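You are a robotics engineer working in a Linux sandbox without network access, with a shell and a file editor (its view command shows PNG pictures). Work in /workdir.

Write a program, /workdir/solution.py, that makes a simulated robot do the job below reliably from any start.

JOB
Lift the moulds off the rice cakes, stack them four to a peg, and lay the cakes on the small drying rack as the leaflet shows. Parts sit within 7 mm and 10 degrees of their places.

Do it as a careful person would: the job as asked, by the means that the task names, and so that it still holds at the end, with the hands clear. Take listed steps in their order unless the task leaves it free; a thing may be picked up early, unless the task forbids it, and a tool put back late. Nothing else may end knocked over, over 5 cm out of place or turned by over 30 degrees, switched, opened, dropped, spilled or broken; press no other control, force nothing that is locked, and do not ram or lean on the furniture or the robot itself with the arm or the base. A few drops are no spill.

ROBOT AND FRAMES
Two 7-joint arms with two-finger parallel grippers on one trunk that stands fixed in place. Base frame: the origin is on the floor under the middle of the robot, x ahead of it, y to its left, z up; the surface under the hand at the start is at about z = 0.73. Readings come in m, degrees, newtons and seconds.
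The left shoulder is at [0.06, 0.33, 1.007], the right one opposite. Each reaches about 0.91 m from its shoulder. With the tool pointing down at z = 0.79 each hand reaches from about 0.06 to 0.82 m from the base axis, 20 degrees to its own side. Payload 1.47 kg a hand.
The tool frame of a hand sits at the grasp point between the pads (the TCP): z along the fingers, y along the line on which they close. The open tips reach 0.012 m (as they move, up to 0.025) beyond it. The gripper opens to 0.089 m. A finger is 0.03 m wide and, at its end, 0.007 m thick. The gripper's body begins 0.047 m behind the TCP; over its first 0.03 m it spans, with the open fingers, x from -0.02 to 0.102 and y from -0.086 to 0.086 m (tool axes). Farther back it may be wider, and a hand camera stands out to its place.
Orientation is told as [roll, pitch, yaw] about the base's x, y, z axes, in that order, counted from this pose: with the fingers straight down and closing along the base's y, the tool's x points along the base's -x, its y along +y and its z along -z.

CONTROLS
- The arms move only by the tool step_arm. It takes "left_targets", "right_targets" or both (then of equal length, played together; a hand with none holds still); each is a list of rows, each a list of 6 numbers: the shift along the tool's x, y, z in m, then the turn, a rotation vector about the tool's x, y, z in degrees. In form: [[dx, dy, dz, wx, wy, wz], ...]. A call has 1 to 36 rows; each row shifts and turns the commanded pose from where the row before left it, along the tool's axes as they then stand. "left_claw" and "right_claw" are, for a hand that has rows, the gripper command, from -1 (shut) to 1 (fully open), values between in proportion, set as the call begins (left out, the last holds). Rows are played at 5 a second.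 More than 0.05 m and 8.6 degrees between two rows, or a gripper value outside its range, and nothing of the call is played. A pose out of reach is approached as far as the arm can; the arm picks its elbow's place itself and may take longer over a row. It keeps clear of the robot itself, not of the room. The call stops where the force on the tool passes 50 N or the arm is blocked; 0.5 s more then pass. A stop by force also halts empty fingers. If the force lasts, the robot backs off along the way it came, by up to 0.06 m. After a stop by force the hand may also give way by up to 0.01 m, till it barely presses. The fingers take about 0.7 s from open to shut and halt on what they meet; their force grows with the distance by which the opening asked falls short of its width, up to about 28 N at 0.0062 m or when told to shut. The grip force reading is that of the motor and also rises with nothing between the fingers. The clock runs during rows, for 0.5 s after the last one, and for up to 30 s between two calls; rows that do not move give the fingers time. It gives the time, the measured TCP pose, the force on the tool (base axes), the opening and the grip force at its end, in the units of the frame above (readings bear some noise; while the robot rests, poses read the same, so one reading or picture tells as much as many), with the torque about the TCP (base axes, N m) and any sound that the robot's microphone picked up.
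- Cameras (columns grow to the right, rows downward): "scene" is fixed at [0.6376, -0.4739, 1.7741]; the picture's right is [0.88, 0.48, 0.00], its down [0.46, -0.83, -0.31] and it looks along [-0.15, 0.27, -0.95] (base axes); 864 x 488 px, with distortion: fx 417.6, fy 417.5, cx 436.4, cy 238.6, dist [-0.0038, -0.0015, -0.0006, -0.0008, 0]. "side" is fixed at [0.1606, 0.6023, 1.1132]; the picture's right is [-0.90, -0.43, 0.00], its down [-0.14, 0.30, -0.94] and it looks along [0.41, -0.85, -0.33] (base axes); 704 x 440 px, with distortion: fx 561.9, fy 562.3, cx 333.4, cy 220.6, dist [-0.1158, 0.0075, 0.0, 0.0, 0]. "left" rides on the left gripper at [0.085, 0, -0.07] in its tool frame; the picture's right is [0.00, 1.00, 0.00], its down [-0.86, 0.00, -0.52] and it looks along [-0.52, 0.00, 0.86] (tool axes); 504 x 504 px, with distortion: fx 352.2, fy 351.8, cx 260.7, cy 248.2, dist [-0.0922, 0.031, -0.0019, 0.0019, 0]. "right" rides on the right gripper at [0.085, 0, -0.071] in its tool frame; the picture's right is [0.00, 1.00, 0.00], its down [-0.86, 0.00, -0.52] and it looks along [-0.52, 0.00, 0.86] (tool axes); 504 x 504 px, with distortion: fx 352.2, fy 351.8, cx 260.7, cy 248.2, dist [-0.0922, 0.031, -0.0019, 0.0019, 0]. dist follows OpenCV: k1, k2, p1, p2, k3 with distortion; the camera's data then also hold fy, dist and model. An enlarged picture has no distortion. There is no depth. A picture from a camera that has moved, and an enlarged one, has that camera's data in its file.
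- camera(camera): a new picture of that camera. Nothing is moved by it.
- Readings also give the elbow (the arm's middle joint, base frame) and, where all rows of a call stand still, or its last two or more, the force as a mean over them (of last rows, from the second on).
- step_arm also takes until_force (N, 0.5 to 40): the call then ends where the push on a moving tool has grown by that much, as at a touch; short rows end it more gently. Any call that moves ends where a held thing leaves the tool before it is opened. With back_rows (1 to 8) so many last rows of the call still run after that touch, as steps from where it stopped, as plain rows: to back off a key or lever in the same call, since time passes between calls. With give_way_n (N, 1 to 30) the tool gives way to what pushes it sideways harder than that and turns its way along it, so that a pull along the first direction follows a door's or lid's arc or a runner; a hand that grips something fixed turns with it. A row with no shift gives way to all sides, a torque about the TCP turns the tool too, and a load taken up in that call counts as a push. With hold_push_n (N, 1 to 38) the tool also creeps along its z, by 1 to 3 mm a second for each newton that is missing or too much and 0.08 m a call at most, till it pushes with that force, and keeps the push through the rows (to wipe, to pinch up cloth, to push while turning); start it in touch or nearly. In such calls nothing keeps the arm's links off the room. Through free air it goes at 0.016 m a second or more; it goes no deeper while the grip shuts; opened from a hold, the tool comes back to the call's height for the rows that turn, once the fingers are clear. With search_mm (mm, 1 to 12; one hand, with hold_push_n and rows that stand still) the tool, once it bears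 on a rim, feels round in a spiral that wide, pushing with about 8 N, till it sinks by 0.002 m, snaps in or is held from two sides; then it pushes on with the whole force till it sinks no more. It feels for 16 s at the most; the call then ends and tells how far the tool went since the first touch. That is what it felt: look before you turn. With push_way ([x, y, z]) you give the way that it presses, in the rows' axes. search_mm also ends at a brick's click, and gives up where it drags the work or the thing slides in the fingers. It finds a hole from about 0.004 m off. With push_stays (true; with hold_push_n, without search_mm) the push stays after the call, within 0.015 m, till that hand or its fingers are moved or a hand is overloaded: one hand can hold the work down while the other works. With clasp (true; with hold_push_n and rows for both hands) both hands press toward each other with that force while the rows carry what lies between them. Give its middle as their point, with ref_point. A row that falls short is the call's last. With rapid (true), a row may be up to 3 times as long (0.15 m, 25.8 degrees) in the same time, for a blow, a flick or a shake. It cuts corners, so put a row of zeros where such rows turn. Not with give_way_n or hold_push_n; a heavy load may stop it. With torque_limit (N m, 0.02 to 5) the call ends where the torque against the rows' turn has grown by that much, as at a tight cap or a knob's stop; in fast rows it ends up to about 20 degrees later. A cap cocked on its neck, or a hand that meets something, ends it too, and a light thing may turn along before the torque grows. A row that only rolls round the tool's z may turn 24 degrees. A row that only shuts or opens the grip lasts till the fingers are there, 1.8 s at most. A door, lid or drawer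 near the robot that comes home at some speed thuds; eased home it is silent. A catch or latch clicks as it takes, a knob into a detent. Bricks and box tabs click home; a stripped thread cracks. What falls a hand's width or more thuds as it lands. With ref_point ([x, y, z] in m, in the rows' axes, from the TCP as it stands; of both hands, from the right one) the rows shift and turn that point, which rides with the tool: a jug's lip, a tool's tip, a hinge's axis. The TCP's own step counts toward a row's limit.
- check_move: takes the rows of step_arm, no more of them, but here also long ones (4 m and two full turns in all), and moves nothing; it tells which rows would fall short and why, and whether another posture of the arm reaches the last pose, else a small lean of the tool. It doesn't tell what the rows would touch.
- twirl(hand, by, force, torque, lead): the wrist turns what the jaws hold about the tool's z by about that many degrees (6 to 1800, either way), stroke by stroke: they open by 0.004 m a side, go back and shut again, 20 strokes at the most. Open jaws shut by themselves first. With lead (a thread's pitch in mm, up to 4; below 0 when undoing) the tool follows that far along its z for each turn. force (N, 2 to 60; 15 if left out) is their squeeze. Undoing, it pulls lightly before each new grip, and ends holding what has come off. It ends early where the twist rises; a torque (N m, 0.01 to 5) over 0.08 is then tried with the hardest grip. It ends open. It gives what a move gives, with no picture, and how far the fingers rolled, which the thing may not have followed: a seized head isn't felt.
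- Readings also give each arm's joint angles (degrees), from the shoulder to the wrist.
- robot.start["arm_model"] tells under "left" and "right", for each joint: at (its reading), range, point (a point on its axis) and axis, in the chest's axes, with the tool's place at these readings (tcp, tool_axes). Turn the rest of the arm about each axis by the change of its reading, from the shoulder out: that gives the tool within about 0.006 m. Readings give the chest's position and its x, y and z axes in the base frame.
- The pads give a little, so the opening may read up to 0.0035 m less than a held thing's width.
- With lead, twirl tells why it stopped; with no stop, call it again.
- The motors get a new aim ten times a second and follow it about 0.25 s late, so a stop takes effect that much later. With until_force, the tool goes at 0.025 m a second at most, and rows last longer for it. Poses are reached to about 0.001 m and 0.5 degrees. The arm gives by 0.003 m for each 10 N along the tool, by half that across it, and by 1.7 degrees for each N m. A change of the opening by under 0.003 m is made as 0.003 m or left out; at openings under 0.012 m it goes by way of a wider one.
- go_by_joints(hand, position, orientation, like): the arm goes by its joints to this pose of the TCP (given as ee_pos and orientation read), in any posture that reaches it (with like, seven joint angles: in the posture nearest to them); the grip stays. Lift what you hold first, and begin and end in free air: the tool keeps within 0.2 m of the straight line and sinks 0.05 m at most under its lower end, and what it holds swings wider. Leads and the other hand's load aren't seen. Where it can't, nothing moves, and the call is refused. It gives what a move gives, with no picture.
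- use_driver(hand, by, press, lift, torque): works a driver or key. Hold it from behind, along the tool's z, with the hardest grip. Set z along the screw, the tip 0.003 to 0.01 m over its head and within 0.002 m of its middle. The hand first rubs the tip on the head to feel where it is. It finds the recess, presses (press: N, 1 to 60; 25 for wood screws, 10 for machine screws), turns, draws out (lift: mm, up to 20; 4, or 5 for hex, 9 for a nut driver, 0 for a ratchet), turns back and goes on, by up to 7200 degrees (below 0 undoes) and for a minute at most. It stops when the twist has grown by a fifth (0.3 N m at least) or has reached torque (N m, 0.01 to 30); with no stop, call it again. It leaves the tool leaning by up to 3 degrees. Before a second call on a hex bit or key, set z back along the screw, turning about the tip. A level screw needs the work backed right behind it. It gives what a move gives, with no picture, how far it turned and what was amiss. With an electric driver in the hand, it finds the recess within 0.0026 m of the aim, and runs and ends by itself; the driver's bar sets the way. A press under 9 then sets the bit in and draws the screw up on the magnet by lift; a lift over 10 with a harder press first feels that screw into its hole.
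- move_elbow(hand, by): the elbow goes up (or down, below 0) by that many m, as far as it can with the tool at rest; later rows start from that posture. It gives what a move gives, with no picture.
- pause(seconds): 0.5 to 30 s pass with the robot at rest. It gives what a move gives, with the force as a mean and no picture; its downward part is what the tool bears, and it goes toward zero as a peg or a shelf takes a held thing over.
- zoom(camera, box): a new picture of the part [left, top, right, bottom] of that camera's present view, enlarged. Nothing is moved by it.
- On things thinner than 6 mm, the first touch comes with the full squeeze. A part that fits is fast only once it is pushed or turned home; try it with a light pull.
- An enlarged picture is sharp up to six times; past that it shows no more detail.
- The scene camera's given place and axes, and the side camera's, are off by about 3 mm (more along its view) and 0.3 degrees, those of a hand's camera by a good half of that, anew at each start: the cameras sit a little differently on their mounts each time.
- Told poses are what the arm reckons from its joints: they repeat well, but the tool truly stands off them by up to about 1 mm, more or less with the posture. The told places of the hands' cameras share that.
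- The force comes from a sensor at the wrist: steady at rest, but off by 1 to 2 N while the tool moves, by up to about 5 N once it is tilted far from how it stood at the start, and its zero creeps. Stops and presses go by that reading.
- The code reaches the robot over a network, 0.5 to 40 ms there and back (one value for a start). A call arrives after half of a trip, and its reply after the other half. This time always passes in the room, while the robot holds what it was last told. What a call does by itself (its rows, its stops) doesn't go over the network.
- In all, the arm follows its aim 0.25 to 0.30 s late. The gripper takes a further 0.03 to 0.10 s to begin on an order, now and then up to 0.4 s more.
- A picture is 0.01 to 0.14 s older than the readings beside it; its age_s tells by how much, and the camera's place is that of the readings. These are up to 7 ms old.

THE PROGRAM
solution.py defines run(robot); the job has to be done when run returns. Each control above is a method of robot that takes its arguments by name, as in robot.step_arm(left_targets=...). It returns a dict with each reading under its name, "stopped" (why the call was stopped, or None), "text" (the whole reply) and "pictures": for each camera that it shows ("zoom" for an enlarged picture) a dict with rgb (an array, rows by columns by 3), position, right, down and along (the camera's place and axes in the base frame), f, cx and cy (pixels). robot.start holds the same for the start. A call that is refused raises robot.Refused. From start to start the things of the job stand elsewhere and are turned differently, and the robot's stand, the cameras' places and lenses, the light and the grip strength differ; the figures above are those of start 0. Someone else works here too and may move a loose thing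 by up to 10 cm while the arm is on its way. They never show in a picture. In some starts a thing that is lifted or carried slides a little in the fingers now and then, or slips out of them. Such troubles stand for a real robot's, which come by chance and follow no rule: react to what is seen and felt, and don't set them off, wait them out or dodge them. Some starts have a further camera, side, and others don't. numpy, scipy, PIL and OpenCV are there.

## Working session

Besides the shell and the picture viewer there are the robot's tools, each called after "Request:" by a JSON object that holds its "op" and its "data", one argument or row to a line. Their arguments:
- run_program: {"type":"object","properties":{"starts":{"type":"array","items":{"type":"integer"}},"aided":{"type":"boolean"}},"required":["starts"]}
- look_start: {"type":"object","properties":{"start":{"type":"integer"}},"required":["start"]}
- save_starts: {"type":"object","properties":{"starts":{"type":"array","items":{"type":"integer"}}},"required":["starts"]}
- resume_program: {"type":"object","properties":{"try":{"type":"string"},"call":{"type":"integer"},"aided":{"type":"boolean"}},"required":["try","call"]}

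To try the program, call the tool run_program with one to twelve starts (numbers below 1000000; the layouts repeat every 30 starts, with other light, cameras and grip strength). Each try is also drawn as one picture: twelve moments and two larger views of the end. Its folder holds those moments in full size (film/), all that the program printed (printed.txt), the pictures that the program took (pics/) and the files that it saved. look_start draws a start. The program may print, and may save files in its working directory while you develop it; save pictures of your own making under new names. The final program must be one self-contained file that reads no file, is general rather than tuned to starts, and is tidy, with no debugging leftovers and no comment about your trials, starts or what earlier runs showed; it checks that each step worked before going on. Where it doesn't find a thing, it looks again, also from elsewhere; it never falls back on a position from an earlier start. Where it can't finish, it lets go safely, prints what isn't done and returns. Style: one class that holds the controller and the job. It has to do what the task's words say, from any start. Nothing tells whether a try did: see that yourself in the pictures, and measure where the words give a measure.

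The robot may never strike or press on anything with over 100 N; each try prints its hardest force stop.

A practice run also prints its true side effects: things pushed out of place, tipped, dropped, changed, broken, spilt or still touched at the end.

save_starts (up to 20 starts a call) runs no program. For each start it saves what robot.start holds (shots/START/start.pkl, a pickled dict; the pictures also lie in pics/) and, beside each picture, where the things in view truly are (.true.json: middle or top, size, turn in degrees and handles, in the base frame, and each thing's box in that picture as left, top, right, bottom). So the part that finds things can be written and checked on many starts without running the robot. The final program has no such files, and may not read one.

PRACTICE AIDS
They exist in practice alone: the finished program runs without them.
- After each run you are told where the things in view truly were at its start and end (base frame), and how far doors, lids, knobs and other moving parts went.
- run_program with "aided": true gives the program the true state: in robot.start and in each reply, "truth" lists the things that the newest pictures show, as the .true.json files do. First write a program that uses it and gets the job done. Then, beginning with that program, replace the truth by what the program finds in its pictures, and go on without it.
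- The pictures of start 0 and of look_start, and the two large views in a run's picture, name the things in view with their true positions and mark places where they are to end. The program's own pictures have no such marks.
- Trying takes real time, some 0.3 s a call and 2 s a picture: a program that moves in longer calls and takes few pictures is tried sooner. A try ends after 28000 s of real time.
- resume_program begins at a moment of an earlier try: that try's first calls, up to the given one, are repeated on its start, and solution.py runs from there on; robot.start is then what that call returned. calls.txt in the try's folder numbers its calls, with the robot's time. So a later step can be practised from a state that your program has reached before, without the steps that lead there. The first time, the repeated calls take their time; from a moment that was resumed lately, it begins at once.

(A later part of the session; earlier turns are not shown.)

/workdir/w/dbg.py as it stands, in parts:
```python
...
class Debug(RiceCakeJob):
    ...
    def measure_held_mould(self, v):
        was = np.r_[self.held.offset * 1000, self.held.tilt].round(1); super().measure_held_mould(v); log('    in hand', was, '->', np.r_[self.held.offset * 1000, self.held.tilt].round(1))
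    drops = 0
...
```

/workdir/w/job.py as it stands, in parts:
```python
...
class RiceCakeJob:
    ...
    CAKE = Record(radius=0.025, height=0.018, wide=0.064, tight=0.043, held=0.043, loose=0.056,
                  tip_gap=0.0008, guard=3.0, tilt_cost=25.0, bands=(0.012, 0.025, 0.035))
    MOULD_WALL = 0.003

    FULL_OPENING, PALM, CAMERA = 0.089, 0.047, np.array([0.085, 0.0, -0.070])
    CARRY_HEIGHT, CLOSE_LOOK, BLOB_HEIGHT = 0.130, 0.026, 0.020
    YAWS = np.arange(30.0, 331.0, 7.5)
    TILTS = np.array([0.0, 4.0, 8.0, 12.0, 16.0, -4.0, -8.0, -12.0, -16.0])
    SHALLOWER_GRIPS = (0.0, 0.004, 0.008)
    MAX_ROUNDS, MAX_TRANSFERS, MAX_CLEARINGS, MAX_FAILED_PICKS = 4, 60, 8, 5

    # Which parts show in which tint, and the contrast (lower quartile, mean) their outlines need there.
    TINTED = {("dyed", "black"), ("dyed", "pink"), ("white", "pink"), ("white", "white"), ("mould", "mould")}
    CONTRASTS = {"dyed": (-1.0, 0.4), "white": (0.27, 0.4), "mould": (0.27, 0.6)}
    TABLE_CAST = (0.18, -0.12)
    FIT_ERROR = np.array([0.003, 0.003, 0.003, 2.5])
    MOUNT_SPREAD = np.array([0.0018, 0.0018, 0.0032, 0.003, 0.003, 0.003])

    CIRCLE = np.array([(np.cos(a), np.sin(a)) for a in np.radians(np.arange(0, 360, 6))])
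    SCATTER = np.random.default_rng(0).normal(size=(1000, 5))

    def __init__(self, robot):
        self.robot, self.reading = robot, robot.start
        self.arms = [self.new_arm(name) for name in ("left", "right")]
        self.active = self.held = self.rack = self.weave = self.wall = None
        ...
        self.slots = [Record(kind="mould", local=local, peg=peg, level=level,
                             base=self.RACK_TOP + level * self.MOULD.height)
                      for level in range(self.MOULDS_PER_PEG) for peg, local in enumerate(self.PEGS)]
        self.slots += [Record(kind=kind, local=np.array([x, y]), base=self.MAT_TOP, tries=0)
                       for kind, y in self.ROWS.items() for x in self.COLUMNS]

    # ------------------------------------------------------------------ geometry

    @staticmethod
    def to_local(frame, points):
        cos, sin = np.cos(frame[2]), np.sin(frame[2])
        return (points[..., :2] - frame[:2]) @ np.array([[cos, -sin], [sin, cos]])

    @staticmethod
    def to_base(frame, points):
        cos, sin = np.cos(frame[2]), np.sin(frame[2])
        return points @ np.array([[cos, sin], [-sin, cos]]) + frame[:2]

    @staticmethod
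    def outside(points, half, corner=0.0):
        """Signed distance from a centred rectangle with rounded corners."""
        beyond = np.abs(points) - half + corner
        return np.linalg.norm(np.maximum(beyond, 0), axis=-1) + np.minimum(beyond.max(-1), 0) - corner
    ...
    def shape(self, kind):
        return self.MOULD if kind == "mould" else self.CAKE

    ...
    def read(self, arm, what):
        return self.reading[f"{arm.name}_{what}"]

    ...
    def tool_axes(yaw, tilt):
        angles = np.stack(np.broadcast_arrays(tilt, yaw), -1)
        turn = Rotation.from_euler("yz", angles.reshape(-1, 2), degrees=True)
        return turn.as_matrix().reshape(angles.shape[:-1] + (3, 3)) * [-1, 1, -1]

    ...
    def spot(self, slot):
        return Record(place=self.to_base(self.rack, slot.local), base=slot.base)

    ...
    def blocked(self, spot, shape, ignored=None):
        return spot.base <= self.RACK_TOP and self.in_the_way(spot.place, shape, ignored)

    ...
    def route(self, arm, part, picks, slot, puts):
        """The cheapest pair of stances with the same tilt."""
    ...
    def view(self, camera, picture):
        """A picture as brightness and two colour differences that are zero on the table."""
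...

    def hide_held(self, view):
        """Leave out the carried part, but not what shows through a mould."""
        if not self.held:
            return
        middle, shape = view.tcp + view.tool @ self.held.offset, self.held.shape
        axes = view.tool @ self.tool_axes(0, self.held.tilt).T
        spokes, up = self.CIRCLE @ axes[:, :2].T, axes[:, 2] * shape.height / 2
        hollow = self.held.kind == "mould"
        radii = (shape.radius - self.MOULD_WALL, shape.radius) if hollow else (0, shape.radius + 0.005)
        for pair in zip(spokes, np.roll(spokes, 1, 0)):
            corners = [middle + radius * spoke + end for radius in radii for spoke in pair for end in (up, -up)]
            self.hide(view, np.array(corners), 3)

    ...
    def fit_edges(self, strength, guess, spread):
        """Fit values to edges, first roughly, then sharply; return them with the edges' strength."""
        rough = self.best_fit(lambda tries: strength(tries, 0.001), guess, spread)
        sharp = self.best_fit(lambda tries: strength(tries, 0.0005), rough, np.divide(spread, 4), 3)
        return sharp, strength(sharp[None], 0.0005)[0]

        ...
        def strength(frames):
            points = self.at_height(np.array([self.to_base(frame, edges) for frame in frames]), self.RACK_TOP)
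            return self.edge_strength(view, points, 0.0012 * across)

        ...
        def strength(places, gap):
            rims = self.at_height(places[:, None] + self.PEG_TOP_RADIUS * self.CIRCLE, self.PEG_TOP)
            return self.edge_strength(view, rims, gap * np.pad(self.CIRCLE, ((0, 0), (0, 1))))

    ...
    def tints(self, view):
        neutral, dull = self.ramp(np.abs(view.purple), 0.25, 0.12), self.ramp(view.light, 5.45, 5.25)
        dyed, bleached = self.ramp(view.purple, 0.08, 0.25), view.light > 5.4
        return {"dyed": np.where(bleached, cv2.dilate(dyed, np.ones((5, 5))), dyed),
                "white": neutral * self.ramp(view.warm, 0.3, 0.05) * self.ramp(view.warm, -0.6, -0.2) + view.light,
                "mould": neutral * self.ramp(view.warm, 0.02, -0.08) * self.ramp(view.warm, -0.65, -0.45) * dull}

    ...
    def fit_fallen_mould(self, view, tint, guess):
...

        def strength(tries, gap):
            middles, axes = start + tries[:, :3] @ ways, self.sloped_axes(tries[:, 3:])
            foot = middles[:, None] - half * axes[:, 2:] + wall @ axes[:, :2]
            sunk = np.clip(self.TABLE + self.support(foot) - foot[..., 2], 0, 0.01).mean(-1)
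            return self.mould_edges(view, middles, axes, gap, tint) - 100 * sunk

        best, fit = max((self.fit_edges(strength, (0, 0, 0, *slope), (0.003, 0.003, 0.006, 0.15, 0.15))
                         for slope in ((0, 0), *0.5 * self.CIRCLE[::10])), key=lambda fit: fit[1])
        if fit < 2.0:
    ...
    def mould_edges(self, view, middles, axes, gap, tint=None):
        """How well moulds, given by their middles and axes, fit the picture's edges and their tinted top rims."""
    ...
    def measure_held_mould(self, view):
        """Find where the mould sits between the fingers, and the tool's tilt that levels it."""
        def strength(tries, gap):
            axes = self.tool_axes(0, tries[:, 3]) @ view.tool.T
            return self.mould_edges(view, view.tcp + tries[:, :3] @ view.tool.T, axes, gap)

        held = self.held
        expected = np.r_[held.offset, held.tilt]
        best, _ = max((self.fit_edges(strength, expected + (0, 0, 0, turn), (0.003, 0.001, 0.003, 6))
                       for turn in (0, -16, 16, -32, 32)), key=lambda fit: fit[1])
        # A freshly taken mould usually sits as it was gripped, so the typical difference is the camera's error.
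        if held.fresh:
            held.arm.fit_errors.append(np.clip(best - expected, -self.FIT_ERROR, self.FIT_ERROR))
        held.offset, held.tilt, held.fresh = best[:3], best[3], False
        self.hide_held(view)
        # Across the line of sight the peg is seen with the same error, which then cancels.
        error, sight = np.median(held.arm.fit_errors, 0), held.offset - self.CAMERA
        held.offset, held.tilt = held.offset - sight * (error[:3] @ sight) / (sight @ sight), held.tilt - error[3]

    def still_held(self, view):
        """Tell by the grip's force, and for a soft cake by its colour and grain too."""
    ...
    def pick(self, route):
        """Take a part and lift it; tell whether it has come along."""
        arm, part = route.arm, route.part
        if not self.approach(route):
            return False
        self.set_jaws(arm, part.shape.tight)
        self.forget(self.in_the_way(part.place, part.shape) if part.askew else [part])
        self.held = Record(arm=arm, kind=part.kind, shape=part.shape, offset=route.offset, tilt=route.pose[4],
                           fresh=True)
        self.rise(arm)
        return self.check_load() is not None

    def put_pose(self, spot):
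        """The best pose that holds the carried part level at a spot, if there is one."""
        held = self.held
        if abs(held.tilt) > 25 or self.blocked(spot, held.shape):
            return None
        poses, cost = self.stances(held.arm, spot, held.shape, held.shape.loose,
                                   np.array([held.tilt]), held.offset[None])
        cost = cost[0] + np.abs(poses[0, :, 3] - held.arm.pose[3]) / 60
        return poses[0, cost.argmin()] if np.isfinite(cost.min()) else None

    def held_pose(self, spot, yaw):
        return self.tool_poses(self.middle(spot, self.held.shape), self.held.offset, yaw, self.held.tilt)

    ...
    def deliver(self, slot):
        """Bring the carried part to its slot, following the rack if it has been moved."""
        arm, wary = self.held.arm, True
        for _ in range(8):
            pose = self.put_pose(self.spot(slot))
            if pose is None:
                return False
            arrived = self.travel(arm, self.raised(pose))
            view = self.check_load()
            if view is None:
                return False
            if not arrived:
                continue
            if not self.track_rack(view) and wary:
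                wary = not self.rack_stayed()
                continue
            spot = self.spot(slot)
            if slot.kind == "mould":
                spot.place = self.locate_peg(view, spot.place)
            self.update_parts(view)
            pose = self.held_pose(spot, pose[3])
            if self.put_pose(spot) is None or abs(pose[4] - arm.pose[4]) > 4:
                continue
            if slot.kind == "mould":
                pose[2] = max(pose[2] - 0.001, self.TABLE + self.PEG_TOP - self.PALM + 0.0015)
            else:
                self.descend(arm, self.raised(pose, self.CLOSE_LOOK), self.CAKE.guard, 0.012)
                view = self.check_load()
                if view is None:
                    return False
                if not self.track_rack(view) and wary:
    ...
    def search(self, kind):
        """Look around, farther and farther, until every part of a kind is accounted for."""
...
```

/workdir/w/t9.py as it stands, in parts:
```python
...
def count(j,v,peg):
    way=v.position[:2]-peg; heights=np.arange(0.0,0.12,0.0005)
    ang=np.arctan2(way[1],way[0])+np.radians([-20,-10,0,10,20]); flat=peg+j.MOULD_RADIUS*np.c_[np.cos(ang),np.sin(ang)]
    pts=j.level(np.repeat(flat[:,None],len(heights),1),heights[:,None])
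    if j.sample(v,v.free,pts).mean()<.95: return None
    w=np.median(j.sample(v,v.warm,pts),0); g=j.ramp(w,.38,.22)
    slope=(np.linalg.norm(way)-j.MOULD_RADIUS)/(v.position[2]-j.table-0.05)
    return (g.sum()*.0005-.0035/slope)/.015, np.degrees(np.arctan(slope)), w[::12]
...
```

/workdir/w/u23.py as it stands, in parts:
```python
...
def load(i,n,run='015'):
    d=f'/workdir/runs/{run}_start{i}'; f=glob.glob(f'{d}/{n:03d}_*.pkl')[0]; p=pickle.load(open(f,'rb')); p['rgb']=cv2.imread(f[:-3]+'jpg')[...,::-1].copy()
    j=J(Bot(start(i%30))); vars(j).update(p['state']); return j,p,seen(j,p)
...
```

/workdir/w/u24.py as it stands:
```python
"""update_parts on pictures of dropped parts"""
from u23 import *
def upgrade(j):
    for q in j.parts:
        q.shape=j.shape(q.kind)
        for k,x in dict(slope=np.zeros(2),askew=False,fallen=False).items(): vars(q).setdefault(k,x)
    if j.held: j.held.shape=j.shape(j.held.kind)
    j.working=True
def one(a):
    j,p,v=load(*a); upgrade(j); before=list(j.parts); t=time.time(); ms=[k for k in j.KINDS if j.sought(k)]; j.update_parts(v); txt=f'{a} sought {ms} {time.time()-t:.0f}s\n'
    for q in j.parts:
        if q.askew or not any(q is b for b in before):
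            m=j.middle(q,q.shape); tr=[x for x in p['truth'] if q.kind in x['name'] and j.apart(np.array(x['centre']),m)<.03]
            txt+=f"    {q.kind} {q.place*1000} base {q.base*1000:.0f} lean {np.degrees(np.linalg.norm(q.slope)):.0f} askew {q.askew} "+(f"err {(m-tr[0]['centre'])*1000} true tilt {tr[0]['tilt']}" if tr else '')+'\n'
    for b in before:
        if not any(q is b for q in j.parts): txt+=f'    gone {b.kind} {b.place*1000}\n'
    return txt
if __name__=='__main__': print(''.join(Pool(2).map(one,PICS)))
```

View /tmp/a.png

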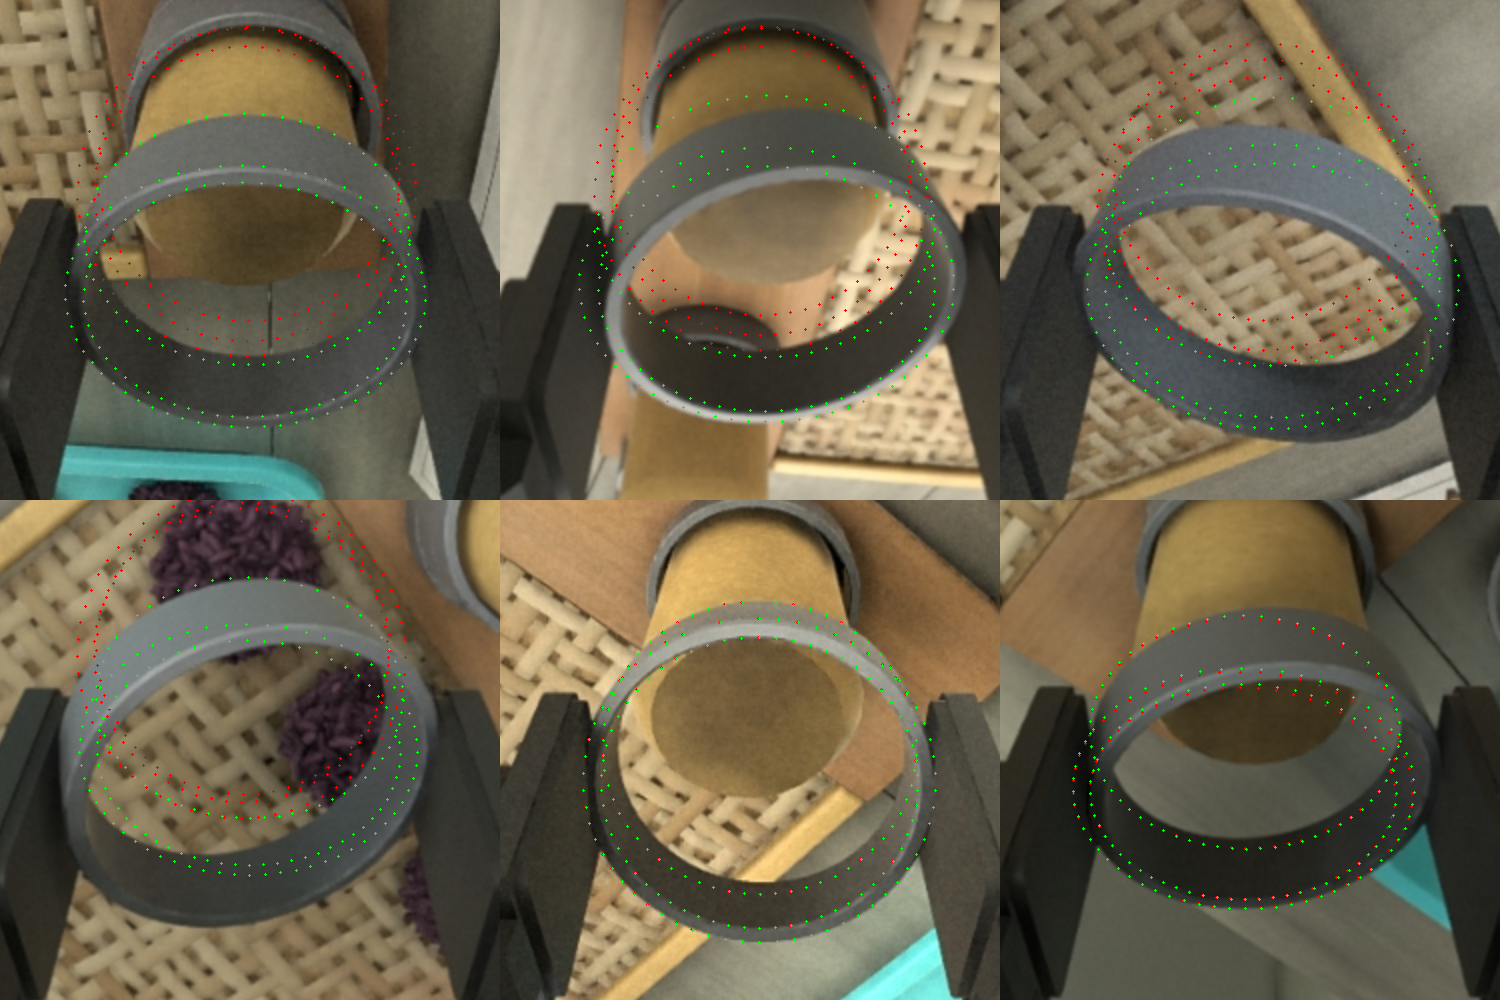

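```bash
cd /workdir/w; cat > v2.py <<'E'
from u24 import *
import re,os
def axes5(v,t): return Rotation.from_euler('xy',t[:,[4,3]],degrees=True).as_matrix()*[-1,1,-1]@v.tool.T
def variants(j,v):
    h=j.held; e=np.r_[h.offset,h.tilt]; T=j.tints(v)['mould']; out={}
    def s4(tint): return lambda t,gap: j.mould_edges(v,v.tcp+t[:,:3]@v.tool.T,j.tool_axes(0,t[:,3])@v.tool.T,gap,tint)
    def s5(t,gap): return j.mould_edges(v,v.tcp+t[:,:3]@v.tool.T,axes5(v,t),gap,T)
    for name,f,n in (('edge',s4(None),4),('tint',s4(T),4),('roll',s5,5)):
        t0=time.time()
        F=[j.fit_edges(f,np.r_[e,0][:n]+(0,0,0,turn,0)[:n],(.003,.001,.003,6,5)[:n]) for turn in (0,-16,16,-32,32)]
        out[name]=(max(F,key=lambda f:f[1]),F,time.time()-t0)
    return out
def one(a):
    try:
        j,p,v=load(*a); 
        if not j.held or j.held.kind!='mould': return None
        upgrade(j)
        if not j.still_held(v): return None
        tr=[t for t in p['truth'] or [] if 'mould' in t['name'] and np.linalg.norm(np.array(t['centre'])-v.tcp)<.045]
        true=np.r_[(np.array(tr[0]['centre'])-v.tcp)@v.tool,tr[0]['tilt']] if tr else None
        return dict(a=a,e=np.r_[j.held.offset,j.held.tilt],fresh=j.held.fresh,true=true,arm=j.held.arm.name,**variants(j,v))
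    except Exception as x: print(a,repr(x))
if __name__=='__main__':
    A=[]
    for f in sorted(glob.glob('/workdir/runs/01[5789]_*/*_check_load.pkl')+glob.glob('/workdir/runs/021_*/*_check_load.pkl')):
        m=re.search(r'runs/(\d+)_start(\d+)/(\d+)_',f); st=pickle.load(open(f,'rb'))['state']
        if st['held'] and st['held'].kind=='mould': A.append((int(m[2]),int(m[3]),m[1]))
    print(len(A),flush=True)
    R=[r for r in Pool(2).map(one,A,8) if r]; pickle.dump(R,open('held.pkl','wb'))
E
python - <<'E'
import sys; sys.path.insert(0,'/workdir/w')
from v2 import *
j,p,v=load(114,46,'021'); t=np.array([[0,0,0,12.,0]]); print(axes5(v,t)-j.tool_axes(0,t[:,3])@v.tool.T)
r=one((114,46,'021')); print({k:(r[k][0][0]*[1000,1000,1000,1,1][:len(r[k][0][0])],r[k][0][1],r[k][2]) for k in ('edge','tint','roll')})
for a in ((1,51,'019'),(25,25,'015'),(22,147,'015'),(6,47,'019')):
    r=one(a); print(a,r['true'] is not None and r['true']*[1000,1000,1000,1], [(np.round(b*[1000,1000,1000,1,1]).tolist(),round(float(s),2)) for b,s in r['roll'][1]])
E
```

```text
[[[0. 0. 0.]
  [0. 0. 0.]
  [0. 0. 0.]]]
{'edge': (array([ 7.5,  1.2, 33.2, 22.9]), np.float32(1.4636765), 0.8757359981536865), 'tint': (array([-1.5,  1.1, 18.2,  1.8]), np.float32(2.7072272), 1.2276887893676758), 'roll': (array([-1.2,  1.2, 17.9,  1.7,  0.2]), np.float32(2.7173667), 1.932269811630249)}
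(1, 51, '019') [  1.1  -0.2  15.5 171. ] [([-0.0, 1.0, 17.0, -0.0, 8.0], 3.51), ([-1.0, 1.0, 17.0, -0.0, 8.0], 3.48), ([-0.0, 1.0, 17.0, -0.0, 8.0], 3.51), ([-3.0, 0.0, 19.0, 2.0, 7.0], 2.9), ([-2.0, 1.0, 18.0, 1.0, 9.0], 3.36)]
(25, 25, '015') [  3.5  -0.2  10.4 167. ] [([-1.0, 1.0, 15.0, -2.0, -11.0], 2.75), ([-1.0, 1.0, 15.0, -2.0, -11.0], 2.6), ([0.0, 1.0, 14.0, -3.0, -12.0], 2.79), ([-2.0, 0.0, 16.0, -2.0, -10.0], 2.49), ([-2.0, 0.0, 17.0, -1.0, -10.0], 2.43)]
(22, 147, '015') [ 5.7  0.8 11.9 21. ] [([4.0, 0.0, 14.0, 5.0, 17.0], 3.0), ([3.0, -0.0, 14.0, 5.0, 17.0], 2.92), ([3.0, -0.0, 15.0, 5.0, 17.0], 2.87), ([1.0, 0.0, 22.0, -3.0, 11.0], 2.08), ([2.0, -1.0, 20.0, 60.0, -10.0], 1.69)]
(6, 47, '019') [-0.5  0.1 17.2  7. ] [([-2.0, -1.0, 18.0, -1.0, 7.0], 2.86), ([-2.0, -1.0, 18.0, -1.0, 7.0], 2.85), ([-3.0, -1.0, 19.0, -1.0, 7.0], 2.85), ([-4.0, -2.0, 30.0, -17.0, 10.0], 1.86), ([-3.0, -1.0, 19.0, -1.0, 7.0], 2.84)]
```

```bash
cd /workdir/w; export OMP_NUM_THREADS=1 OPENBLAS_NUM_THREADS=1; time python v2.py
```

```text
775
Still running in the background as job /tmp/bash_jobs.1000/49f44d111976 (pid 9342).
```

```bash
cd /workdir/w; cat /tmp/bash_jobs.1000/49f44d111976/stdout | tail -5; cat > v3.py <<'E'
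import pickle,numpy as np
np.set_printoptions(precision=2,suppress=True,linewidth=200)
R=pickle.load(open('held.pkl','rb')); S=np.array([1000,1000,1000,1,1]); print(len(R))
g=lambda r,k:r[k][0][0]*S[:len(r[k][0][0])]
for k in ('edge','tint','roll'):
    E=np.array([g(r,k)[:3]-r['true'][:3]*1000 for r in R if r['true'] is not None and min(r['true'][3],180-r['true'][3])<3])
    print(k,len(E),'mean',E.mean(0),'sd',E.std(0),'max',np.abs(E).max(0),'score pct',np.percentile([r[k][0][1] for r in R],[0,1,5,50]))
    D=np.array([g(b,k)[:4]-g(a,k)[:4] for a,b in zip(R,R[1:]) if a['a'][0]==b['a'][0] and a['a'][1]+1==b['a'][1] and not b['fresh']])
    print('   repeat',len(D),'mean',D.mean(0),'p95',np.percentile(np.abs(D),95,0),'p99',np.percentile(np.abs(D),99,0))
ro=np.array([g(r,'roll')[4] for r in R]); print('roll pct',np.percentile(np.abs(ro),[50,90,95,99]))
for r in R:
    a,b=g(r,'edge'),g(r,'roll')
    if np.abs(a[:3]-b[:3]).max()>3 or abs(a[3]-b[3])>4 or abs(b[4])>3 or r['roll'][0][1]<2.3: print(r['a'],int(r['fresh']),'e',r['e']*S[:4],'edge',a.round(0),'roll',b.round(0),round(float(r['roll'][0][1]),2),'true',None if r['true'] is None else (r['true']*S[:4]).round(0))
E
python v3.py
```

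```text
775
701
edge 300 mean [-0.98 -0.04  0.4 ] sd [0.89 1.08 0.59] max [3.86 3.28 2.06] score pct [0.56 1.12 1.45 1.82]
   repeat 318 mean [0.14 0.01 0.02 0.09] p95 [1.06 0.61 1.4  1.88] p99 [ 7.84  2.14  8.93 29.31]
tint 300 mean [-1.24 -0.02  0.77] sd [0.93 1.08 0.7 ] max [3.82 3.31 2.93] score pct [1.21 1.65 2.67 3.26]
   repeat 318 mean [ 0.1  -0.   -0.03 -0.04] p95 [1.41 0.69 1.42 1.51] p99 [ 5.9   2.68  6.18 24.29]
roll 300 mean [-1.1   0.03  0.64] sd [0.91 1.08 0.67] max [3.53 3.3  2.52] score pct [1.57 2.12 2.75 3.27]
   repeat 318 mean [ 0.11 -0.02 -0.02 -0.12] p95 [1.15 0.63 1.22 1.3 ] p99 [ 2.65  1.23 10.47  9.46]
roll pct [0.31 0.97 1.46 9.39]
(22, 147, '015') 1 e [-1.35  0.   20.41 16.  ] edge [ 9. -1. 38. 29.] roll [ 4.  0. 14.  5. 17.] 3.0 true [ 6.  1. 12. 21.]
(22, 148, '015') 0 e [ 8.88 -1.45 37.98 16.  ] edge [ 0.  1. 40. 50.] roll [-1. -1. 26. -2. 16.] 1.99 true [ 5.  1. 13. 21.]
(25, 25, '015') 1 e [ 0.    0.   16.69  0.  ] edge [ 3.  1. 34. 15.] roll [  0.   1.  14.  -3. -12.] 2.79 true [  4.  -0.  10. 167.]
(25, 26, '015') 0 e [ 3.31  1.35 33.47 17.9 ] edge [ 2. -1. 44. 23.] roll [ -1.   0.  15.  -1. -11.] 2.44 true [  3.  -0.  11. 155.]
(25, 27, '015') 0 e [ 3.72 -0.69 41.65 20.46] edge [ 3. -1. 49. 26.] roll [  8.  -1.  37.  36. -48.] 1.84 true [  4.   0.  10. 144.]
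(25, 28, '015') 0 e [ 4.82 -0.69 46.48 23.95] edge [ 0.  1. 53. 25.] roll [ 0.  0. 54. 26. -6.] 1.64 true [  3.  -0.  10. 141.]
(26, 57, '017') 1 e [-0.42 -0.   18.69  8.  ] edge [ -3.   1.  21. -22.] roll [ -3.   2.  21. -22.   2.] 2.12 true None
(27, 45, '017') 1 e [ 0.42  0.   18.69 -8.  ] edge [  1.   1.  15. -11.] roll [  1.  -1.  16. -11.  -3.] 2.41 true [ 4. -0. 14.  6.]
(27, 46, '017') 0 e [  1.99   0.93  13.78 -13.09] edge [  1.   1.  15. -11.] roll [  2.  -0.  15. -11.  -4.] 2.4 true [ 4.  0. 14.  4.]
(28, 67, '017') 0 e [ 0.21 -1.17 18.38 16.  ] edge [-0. -1. 19. 50.] roll [-0. -1. 19. 50.  7.] 3.47 true [-1. -1. 20. 35.]
(10, 56, '018') 1 e [ 0.    0.   16.69  0.  ] edge [ -3.  -0.  21. -18.] roll [ -2.   1.  19. -19.   4.] 2.95 true [ 2. -0. 17. 21.]
(10, 57, '018') 0 e [ -2.1   -0.3   19.51 -16.  ] edge [ -5.  -1.  22. -18.] roll [ -2.   1.  19. -19.   4.] 3.01 true [ 2. -1. 17.  6.]
(10, 58, '018') 0 e [ -3.49  -0.67  20.94 -16.  ] edge [ -4.  -1.  21. -18.] roll [ -1.   1.  19. -19.   4.] 2.82 true [ 3.  0. 16.  6.]
(23, 106, '018') 1 e [-0.98 -0.   22.65  8.  ] edge [-7. -1. 20. -9.] roll [-9. -1. 24. -7.  0.] 2.13 true [-1. -0. 24. 90.]
(23, 107, '018') 0 e [ -5.98  -0.55  18.35 -10.45] edge [-11.   1.  25.  32.] roll [-10.   0.  25.  -6.  -0.] 2.17 true [  0.  -0.  25. 108.]
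(26, 56, '018') 1 e [  3.56   0.    28.1  -16.  ] edge [ 0. -2. 36.  2.] roll [  4.  -1.  30. -34.  -3.] 1.57 true None
(26, 57, '018') 0 e [  5.45  -1.03  26.94 -16.  ] edge [  1.  -0.  31. -33.] roll [  2.   1.  30. -33.  -3.] 2.23 true None
(1, 50, '019') 1 e [ 0.    0.   16.69  0.  ] edge [-3. -0. 19. -1.] roll [-0.  1. 16.  0.  9.] 3.48 true [  1.  -1.  16. 171.]
(1, 51, '019') 0 e [-2.02 -0.21 18.34 -2.69] edge [ 6. -2. 34. 22.] roll [-0.  1. 17. -0.  8.] 3.51 true [  1.  -0.  15. 171.]
(1, 52, '019') 0 e [ 8.52 -1.34 29.6  22.64] edge [ 4. -4. 32. 51.] roll [-0.  1. 17.  0.  9.] 3.57 true [  2.  -0.  16. 154.]
(1, 53, '019') 0 e [ 4.69 -3.81 31.06 16.  ] edge [ 5. -3. 35. 23.] roll [ -2.  -0.  30. -14.  11.] 2.07 true [  1.  -1.  16. 161.]
(1, 88, '019') 1 e [-0.42  0.   21.71  4.  ] edge [ -6.  -1.  27. -18.] roll [ -2.  -1.  22. -19.  -9.] 1.91 true None
(1, 89, '019') 0 e [ -3.94  -2.17  25.36 -16.  ] edge [-0. -1. 28.  2.] roll [ -4.  -0.  23. -18.  -9.] 2.72 true None
(6, 46, '019') 1 e [ 0.    0.   16.69  0.  ] edge [-2. -2. 17. -2.] roll [-2. -1. 18. -2.  7.] 3.05 true [-1. -0. 16.  8.]
(6, 47, '019') 0 e [-1.13 -1.95 15.71 -4.01] edge [-6. -4. 21. -1.] roll [-2. -1. 18. -1.  7.] 2.86 true [-1.  0. 17.  7.]
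(6, 48, '019') 0 e [-5.79 -4.09 20.31 -3.82] edge [-3. -1. 18. 28.] roll [-2. -1. 17. 27.  5.] 3.26 true [-2.  0. 17. 28.]
(6, 49, '019') 0 e [-1.5  -1.35 16.41 16.  ] edge [-1. -1. 18. 26.] roll [-1. -0. 17. 27.  6.] 3.49 true [-2.  0. 18.  9.]
(6, 68, '019') 1 e [ 0.98 -0.   22.65 -8.  ] edge [ 0. -3. 29. 30.] roll [ -1.   0.  26. -15.  15.] 3.0 true None
(6, 69, '019') 0 e [10.59 -7.43 20.74 -2.42] edge [15. -7. 17. -0.] roll [  2.  -3.  24. -12.   9.] 1.76 true None
(114, 46, '021') 0 e [-0.56  1.07 17.34  0.76] edge [ 8.  1. 33. 23.] roll [-1.  1. 18.  2.  0.] 2.72 true None
(114, 47, '021') 0 e [ 8.81  1.2  31.61 21.17] edge [ 8.  1. 34. 26.] roll [-1.  1. 19.  2.  1.] 2.89 true None
```

```bash
cd /workdir/w; cp job.py job_v6.py; python - <<'E'
s=open('job.py').read()
def rep(a,b):
    global s
    assert s.count(a)==1,(s.count(a),a)
    s=s.replace(a,b)
rep('''    FIT_ERROR = np.array([0.003, 0.003, 0.003, 2.5])
''','''    FIT_ERROR = np.array([0.003, 0.003, 0.003, 2.5, 2.5])
''')
rep('''    SHALLOWER_GRIPS = (0.0, 0.004, 0.008)
''','''    SHALLOWER_GRIPS = (0.0, 0.004, 0.008)
    MAX_HELD_TILT, MAX_HELD_ROLL = 25.0, 5.0
''')
rep('''    def hide_held(self, view):
''','''    @staticmethod
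    def held_axes(view, leans):
        """The axes of a carried part, by its tilt and its roll between the fingers."""
        return Rotation.from_euler("yx", leans, degrees=True).as_matrix() * [-1, 1, -1] @ view.tool.T

    def hide_held(self, view):
''')
rep('''        axes = view.tool @ self.tool_axes(0, self.held.tilt).T
        spokes, up = self.CIRCLE @ axes[:, :2].T, axes[:, 2] * shape.height / 2
''','''        axes = self.held_axes(view, (self.held.tilt, self.held.roll))
        spokes, up = self.CIRCLE @ axes[:2], axes[2] * shape.height / 2
''')
rep('''        def strength(tries, gap):
            axes = self.tool_axes(0, tries[:, 3]) @ view.tool.T
            return self.mould_edges(view, view.tcp + tries[:, :3] @ view.tool.T, axes, gap)

        held = self.held
        expected = np.r_[held.offset, held.tilt]
        best, _ = max((self.fit_edges(strength, expected + (0, 0, 0, turn), (0.003, 0.001, 0.003, 6))
''','''        def strength(tries, gap):
            middles = view.tcp + tries[:, :3] @ view.tool.T
            return self.mould_edges(view, middles, self.held_axes(view, tries[:, 3:]), gap, tint)

        held, tint = self.held, self.tints(view)["mould"]
        expected = np.r_[held.offset, held.tilt, held.roll]
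        best, _ = max((self.fit_edges(strength, expected + (0, 0, 0, turn, 0), (0.003, 0.001, 0.003, 6, 5))
''')
rep('''        held.offset, held.tilt, held.fresh = best[:3], best[3], False
''','''        held.offset, held.tilt, held.roll, held.fresh = best[:3], best[3], best[4], False
''')
rep('''offset=route.offset, tilt=route.pose[4],
                           fresh=True)''','''offset=route.offset, tilt=route.pose[4],
                           roll=0.0, fresh=True)''')
rep('''        if abs(held.tilt) > 25 or self.blocked(spot, held.shape):
            return None
''','''        if self.blocked(spot, held.shape):
            return None
''')
rep('''    def held_pose(self, spot, yaw):
''','''    def skewed(self):
        """Whether the carried part has turned too far in the fingers to be put in its slot."""
        return abs(self.held.tilt) > self.MAX_HELD_TILT or abs(self.held.roll) > self.MAX_HELD_ROLL

    def held_pose(self, spot, yaw):
''')
rep('''            pose = self.put_pose(self.spot(slot))
            if pose is None:
                return False
''','''            pose = self.put_pose(self.spot(slot))
            if pose is None or self.skewed():
                return False
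''')
rep('''            if self.put_pose(spot) is None or abs(pose[4] - arm.pose[4]) > 4:
''','''            if self.put_pose(spot) is None or self.skewed() or abs(pose[4] - arm.pose[4]) > 4:
''')
open('job.py','w').write(s)
d=open('dbg.py').read()
d=d.replace("np.r_[self.held.offset * 1000, self.held.tilt].round(1)","np.r_[self.held.offset * 1000, self.held.tilt, self.held.roll].round(1)")
open('dbg.py','w').write(d)
E
sed -i "s/if j.held: j.held.shape=j.shape(j.held.kind)/if j.held: j.held.shape=j.shape(j.held.kind); vars(j.held).setdefault('roll',0.)\n    for a in j.arms+([j.held.arm] if j.held else []): a.fit_errors=[np.r_[e,0][:5] for e in a.fit_errors]/" u24.py
cat > v4.py <<'E'
from u24 import *
I=[]
for a in ((114,46,'021'),(1,51,'019'),(25,25,'015'),(22,147,'015'),(6,47,'019'),(110,20,'021')):
    j,p,v=load(*a); upgrade(j)
    if not j.held: continue
    j.measure_held_mould(v); h=j.held; print(a,h.offset*1000,h.tilt,h.roll,j.skewed())
    I.append((p['rgb'][...,::-1]*(.5+.5*v.free[...,None])).astype(np.uint8))
I+=[I[0]*0]*(6-len(I))
cv2.imwrite('/tmp/a.png',np.vstack([np.hstack(I[:3]),np.hstack(I[3:])]))
E
python v4.py; awk 'length>120' job.py
```

```text
(114, 46, '021') [ 0.4  1.2 16.2] -0.26633230124550056 0.21401317933790498 False
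(1, 51, '019') [ 0.1  1.3 16. ] -2.333854309801283 8.065688685992663 True
(25, 25, '015') [ 2.1  0.9 11.9] -4.745028205275618 -11.660095333919386 True
(22, 147, '015') [ 3.5 -0.  13.6] 3.6817147475442455 16.108384800245062 True
(6, 47, '019') [-1.4 -0.8 17.4] -3.3872578451282114 7.219714050779329 True
(110, 20, '021') [ 0.8 -0.9 16.8] -0.20554730265328192 0.08663531205243144 False
```

View /tmp/a.png

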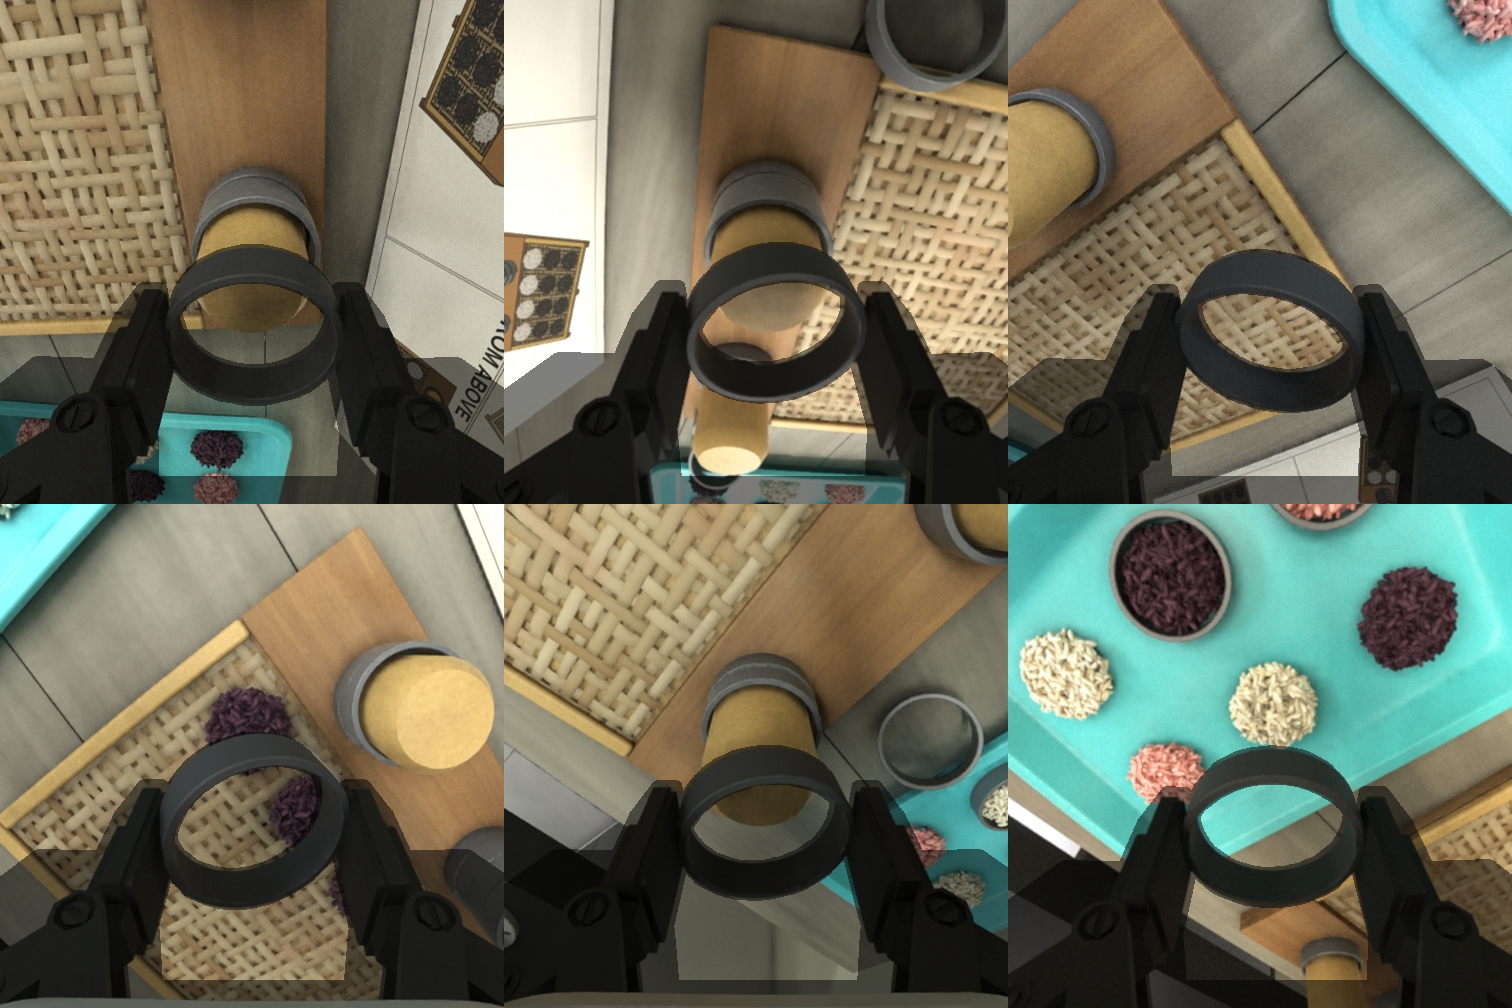

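View /workdir/w/leaf.png

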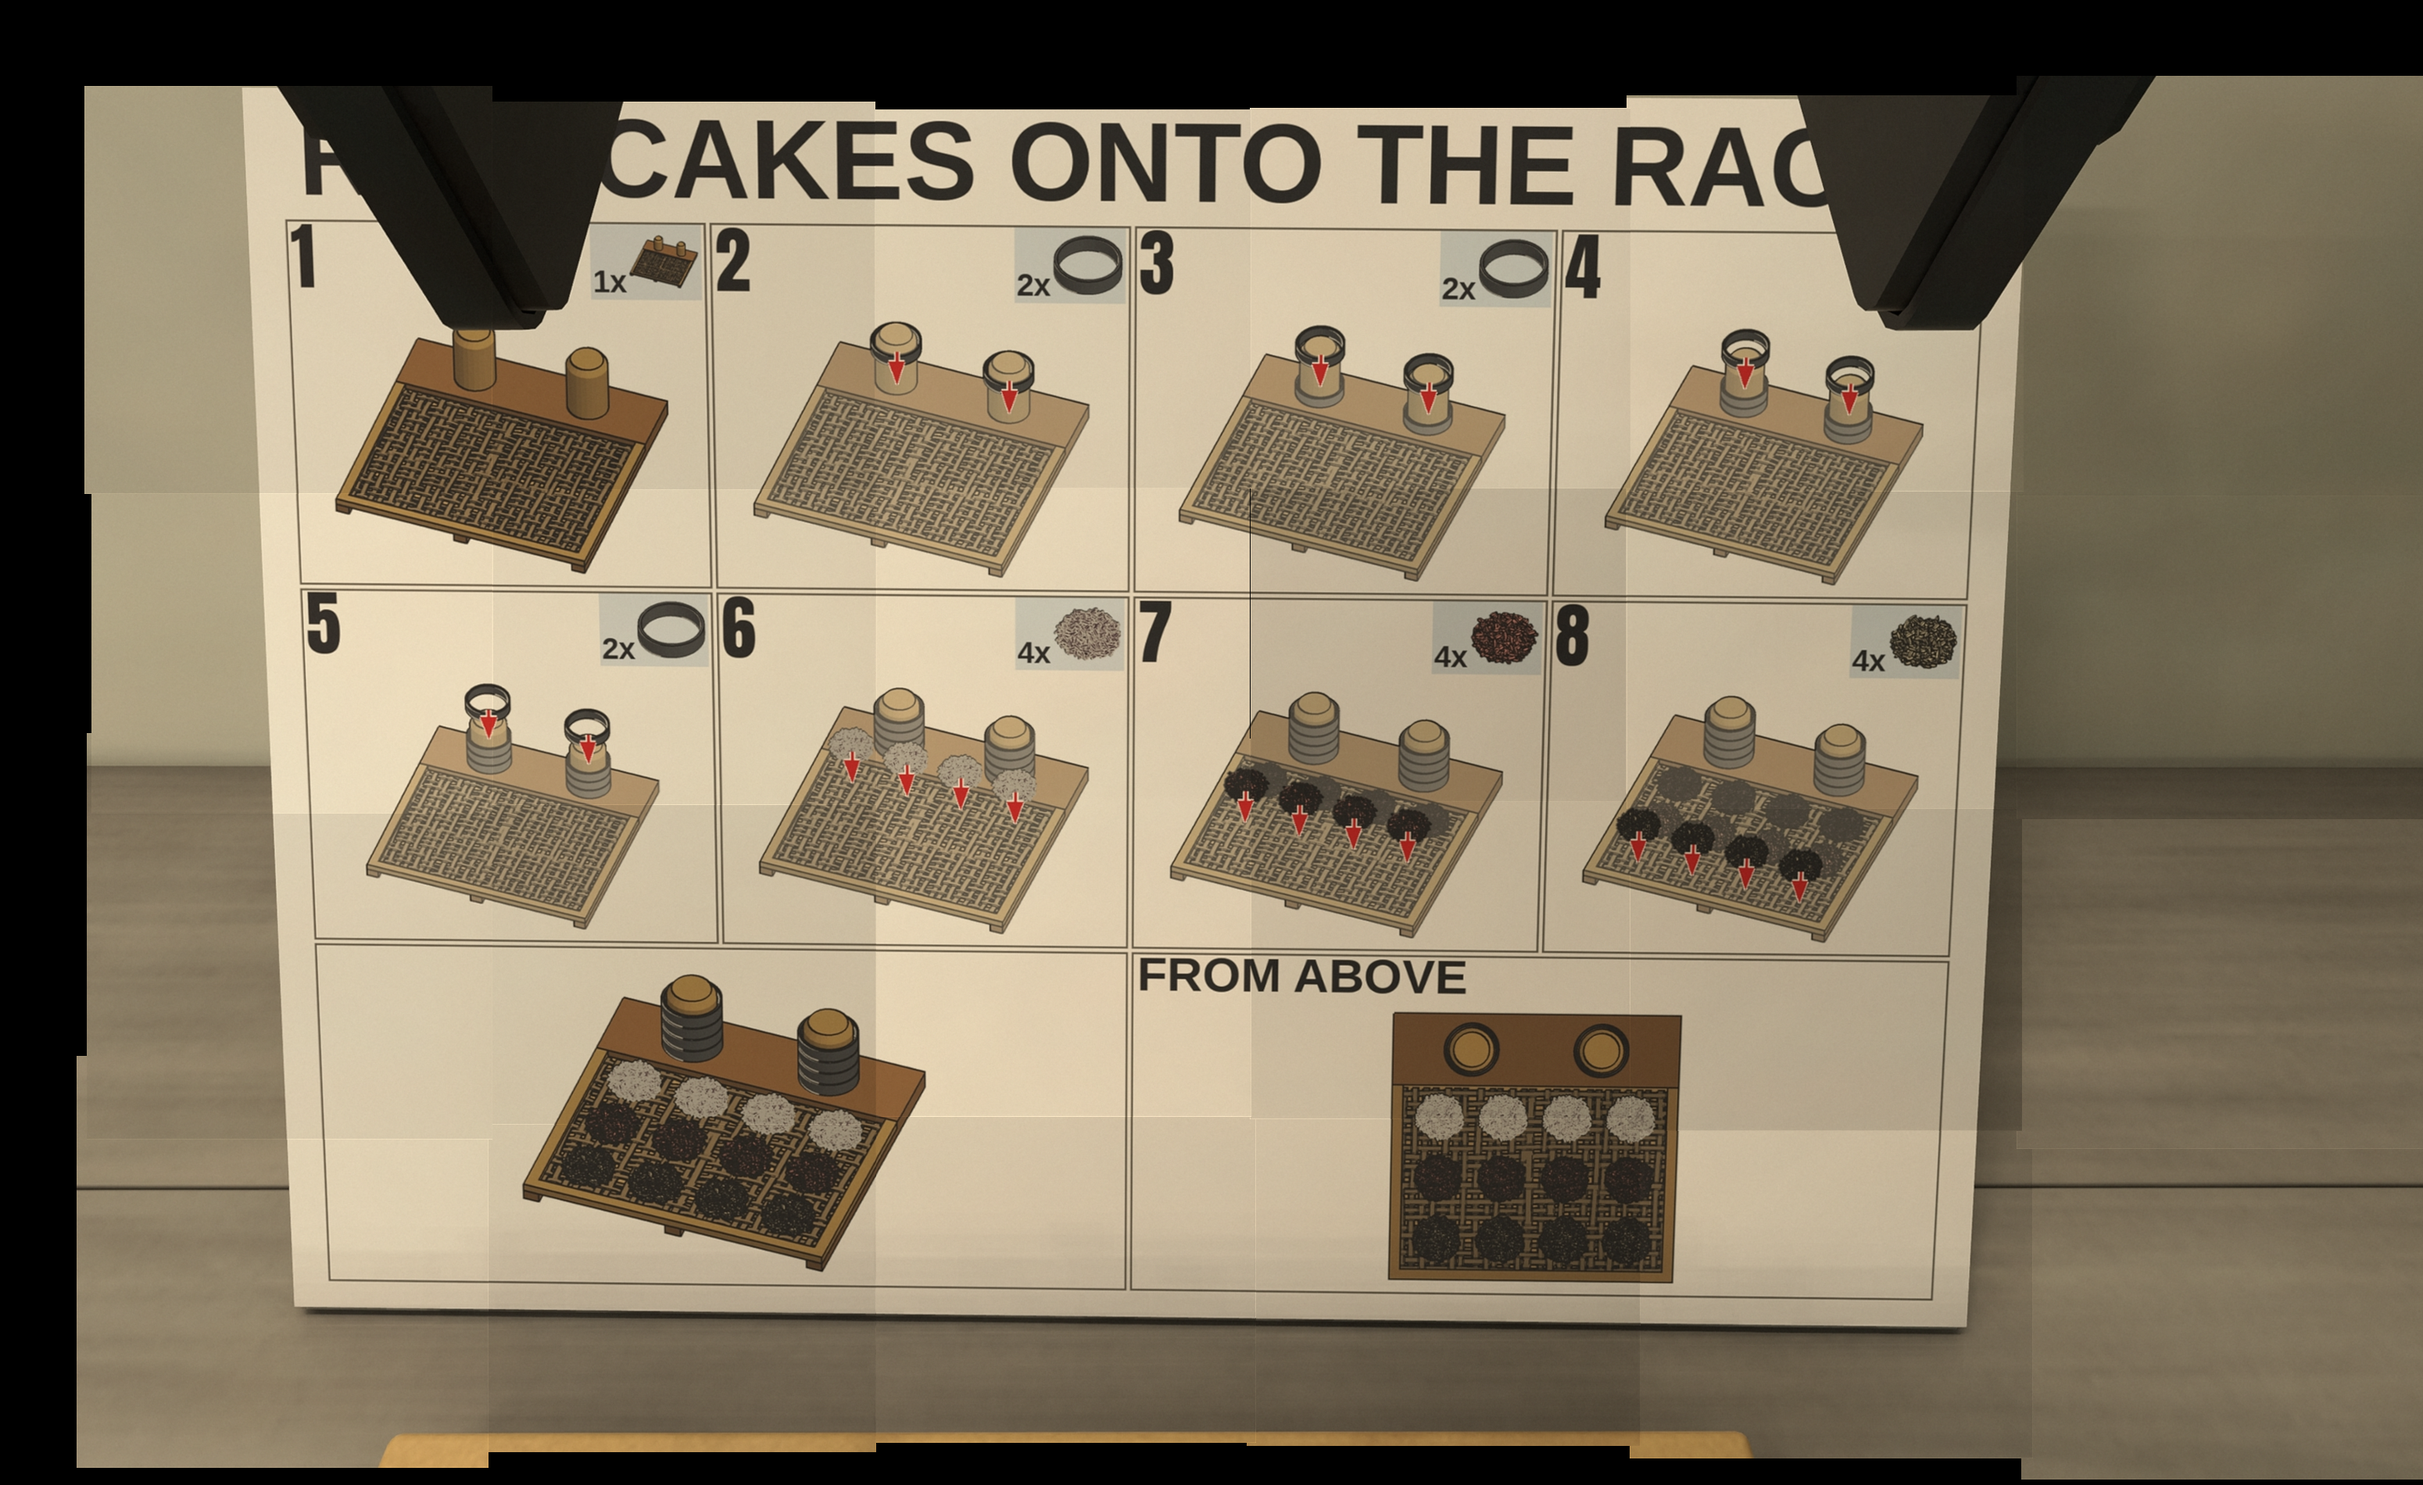

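View /workdir/start0/pics/000_scene.png

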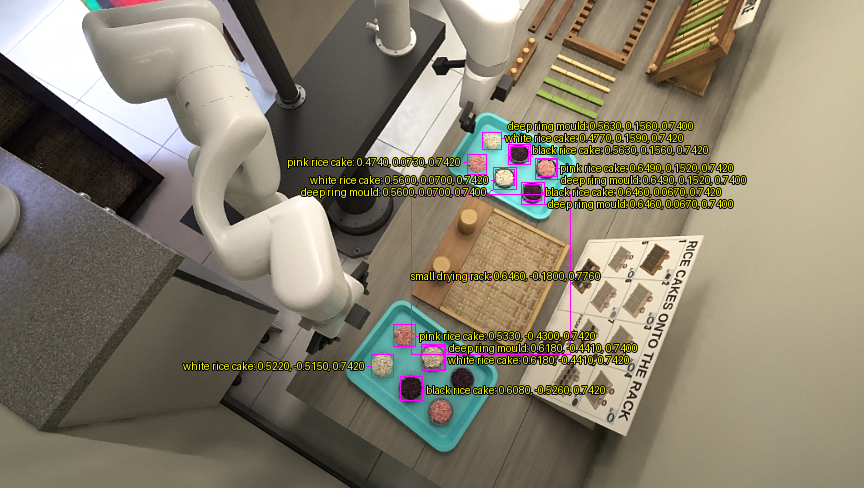

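```bash
cd /workdir/w; python - <<'E'
import cv2,numpy as np
im=cv2.imread('leaf.png'); k=3100/2464
def cut(x,y,w,h,z): return cv2.resize(im[int(y*k):int((y+h)*k),int(x*k):int((x+w)*k)],(500,int(500*h/w)),interpolation=cv2.INTER_CUBIC)
top=np.hstack([cut(x,y,80,70,5) for x,y in ((1066,610),(1490,614),(1916,618))])
bot=np.hstack([cut(x,y,300,200,1) for x,y in ((800,690),(1220,700),(1630,720))])
cv2.imwrite('/tmp/a.png',np.clip(np.vstack([top,bot])*1.35,0,255).astype(np.uint8))
E
```

```text
(no output)
```

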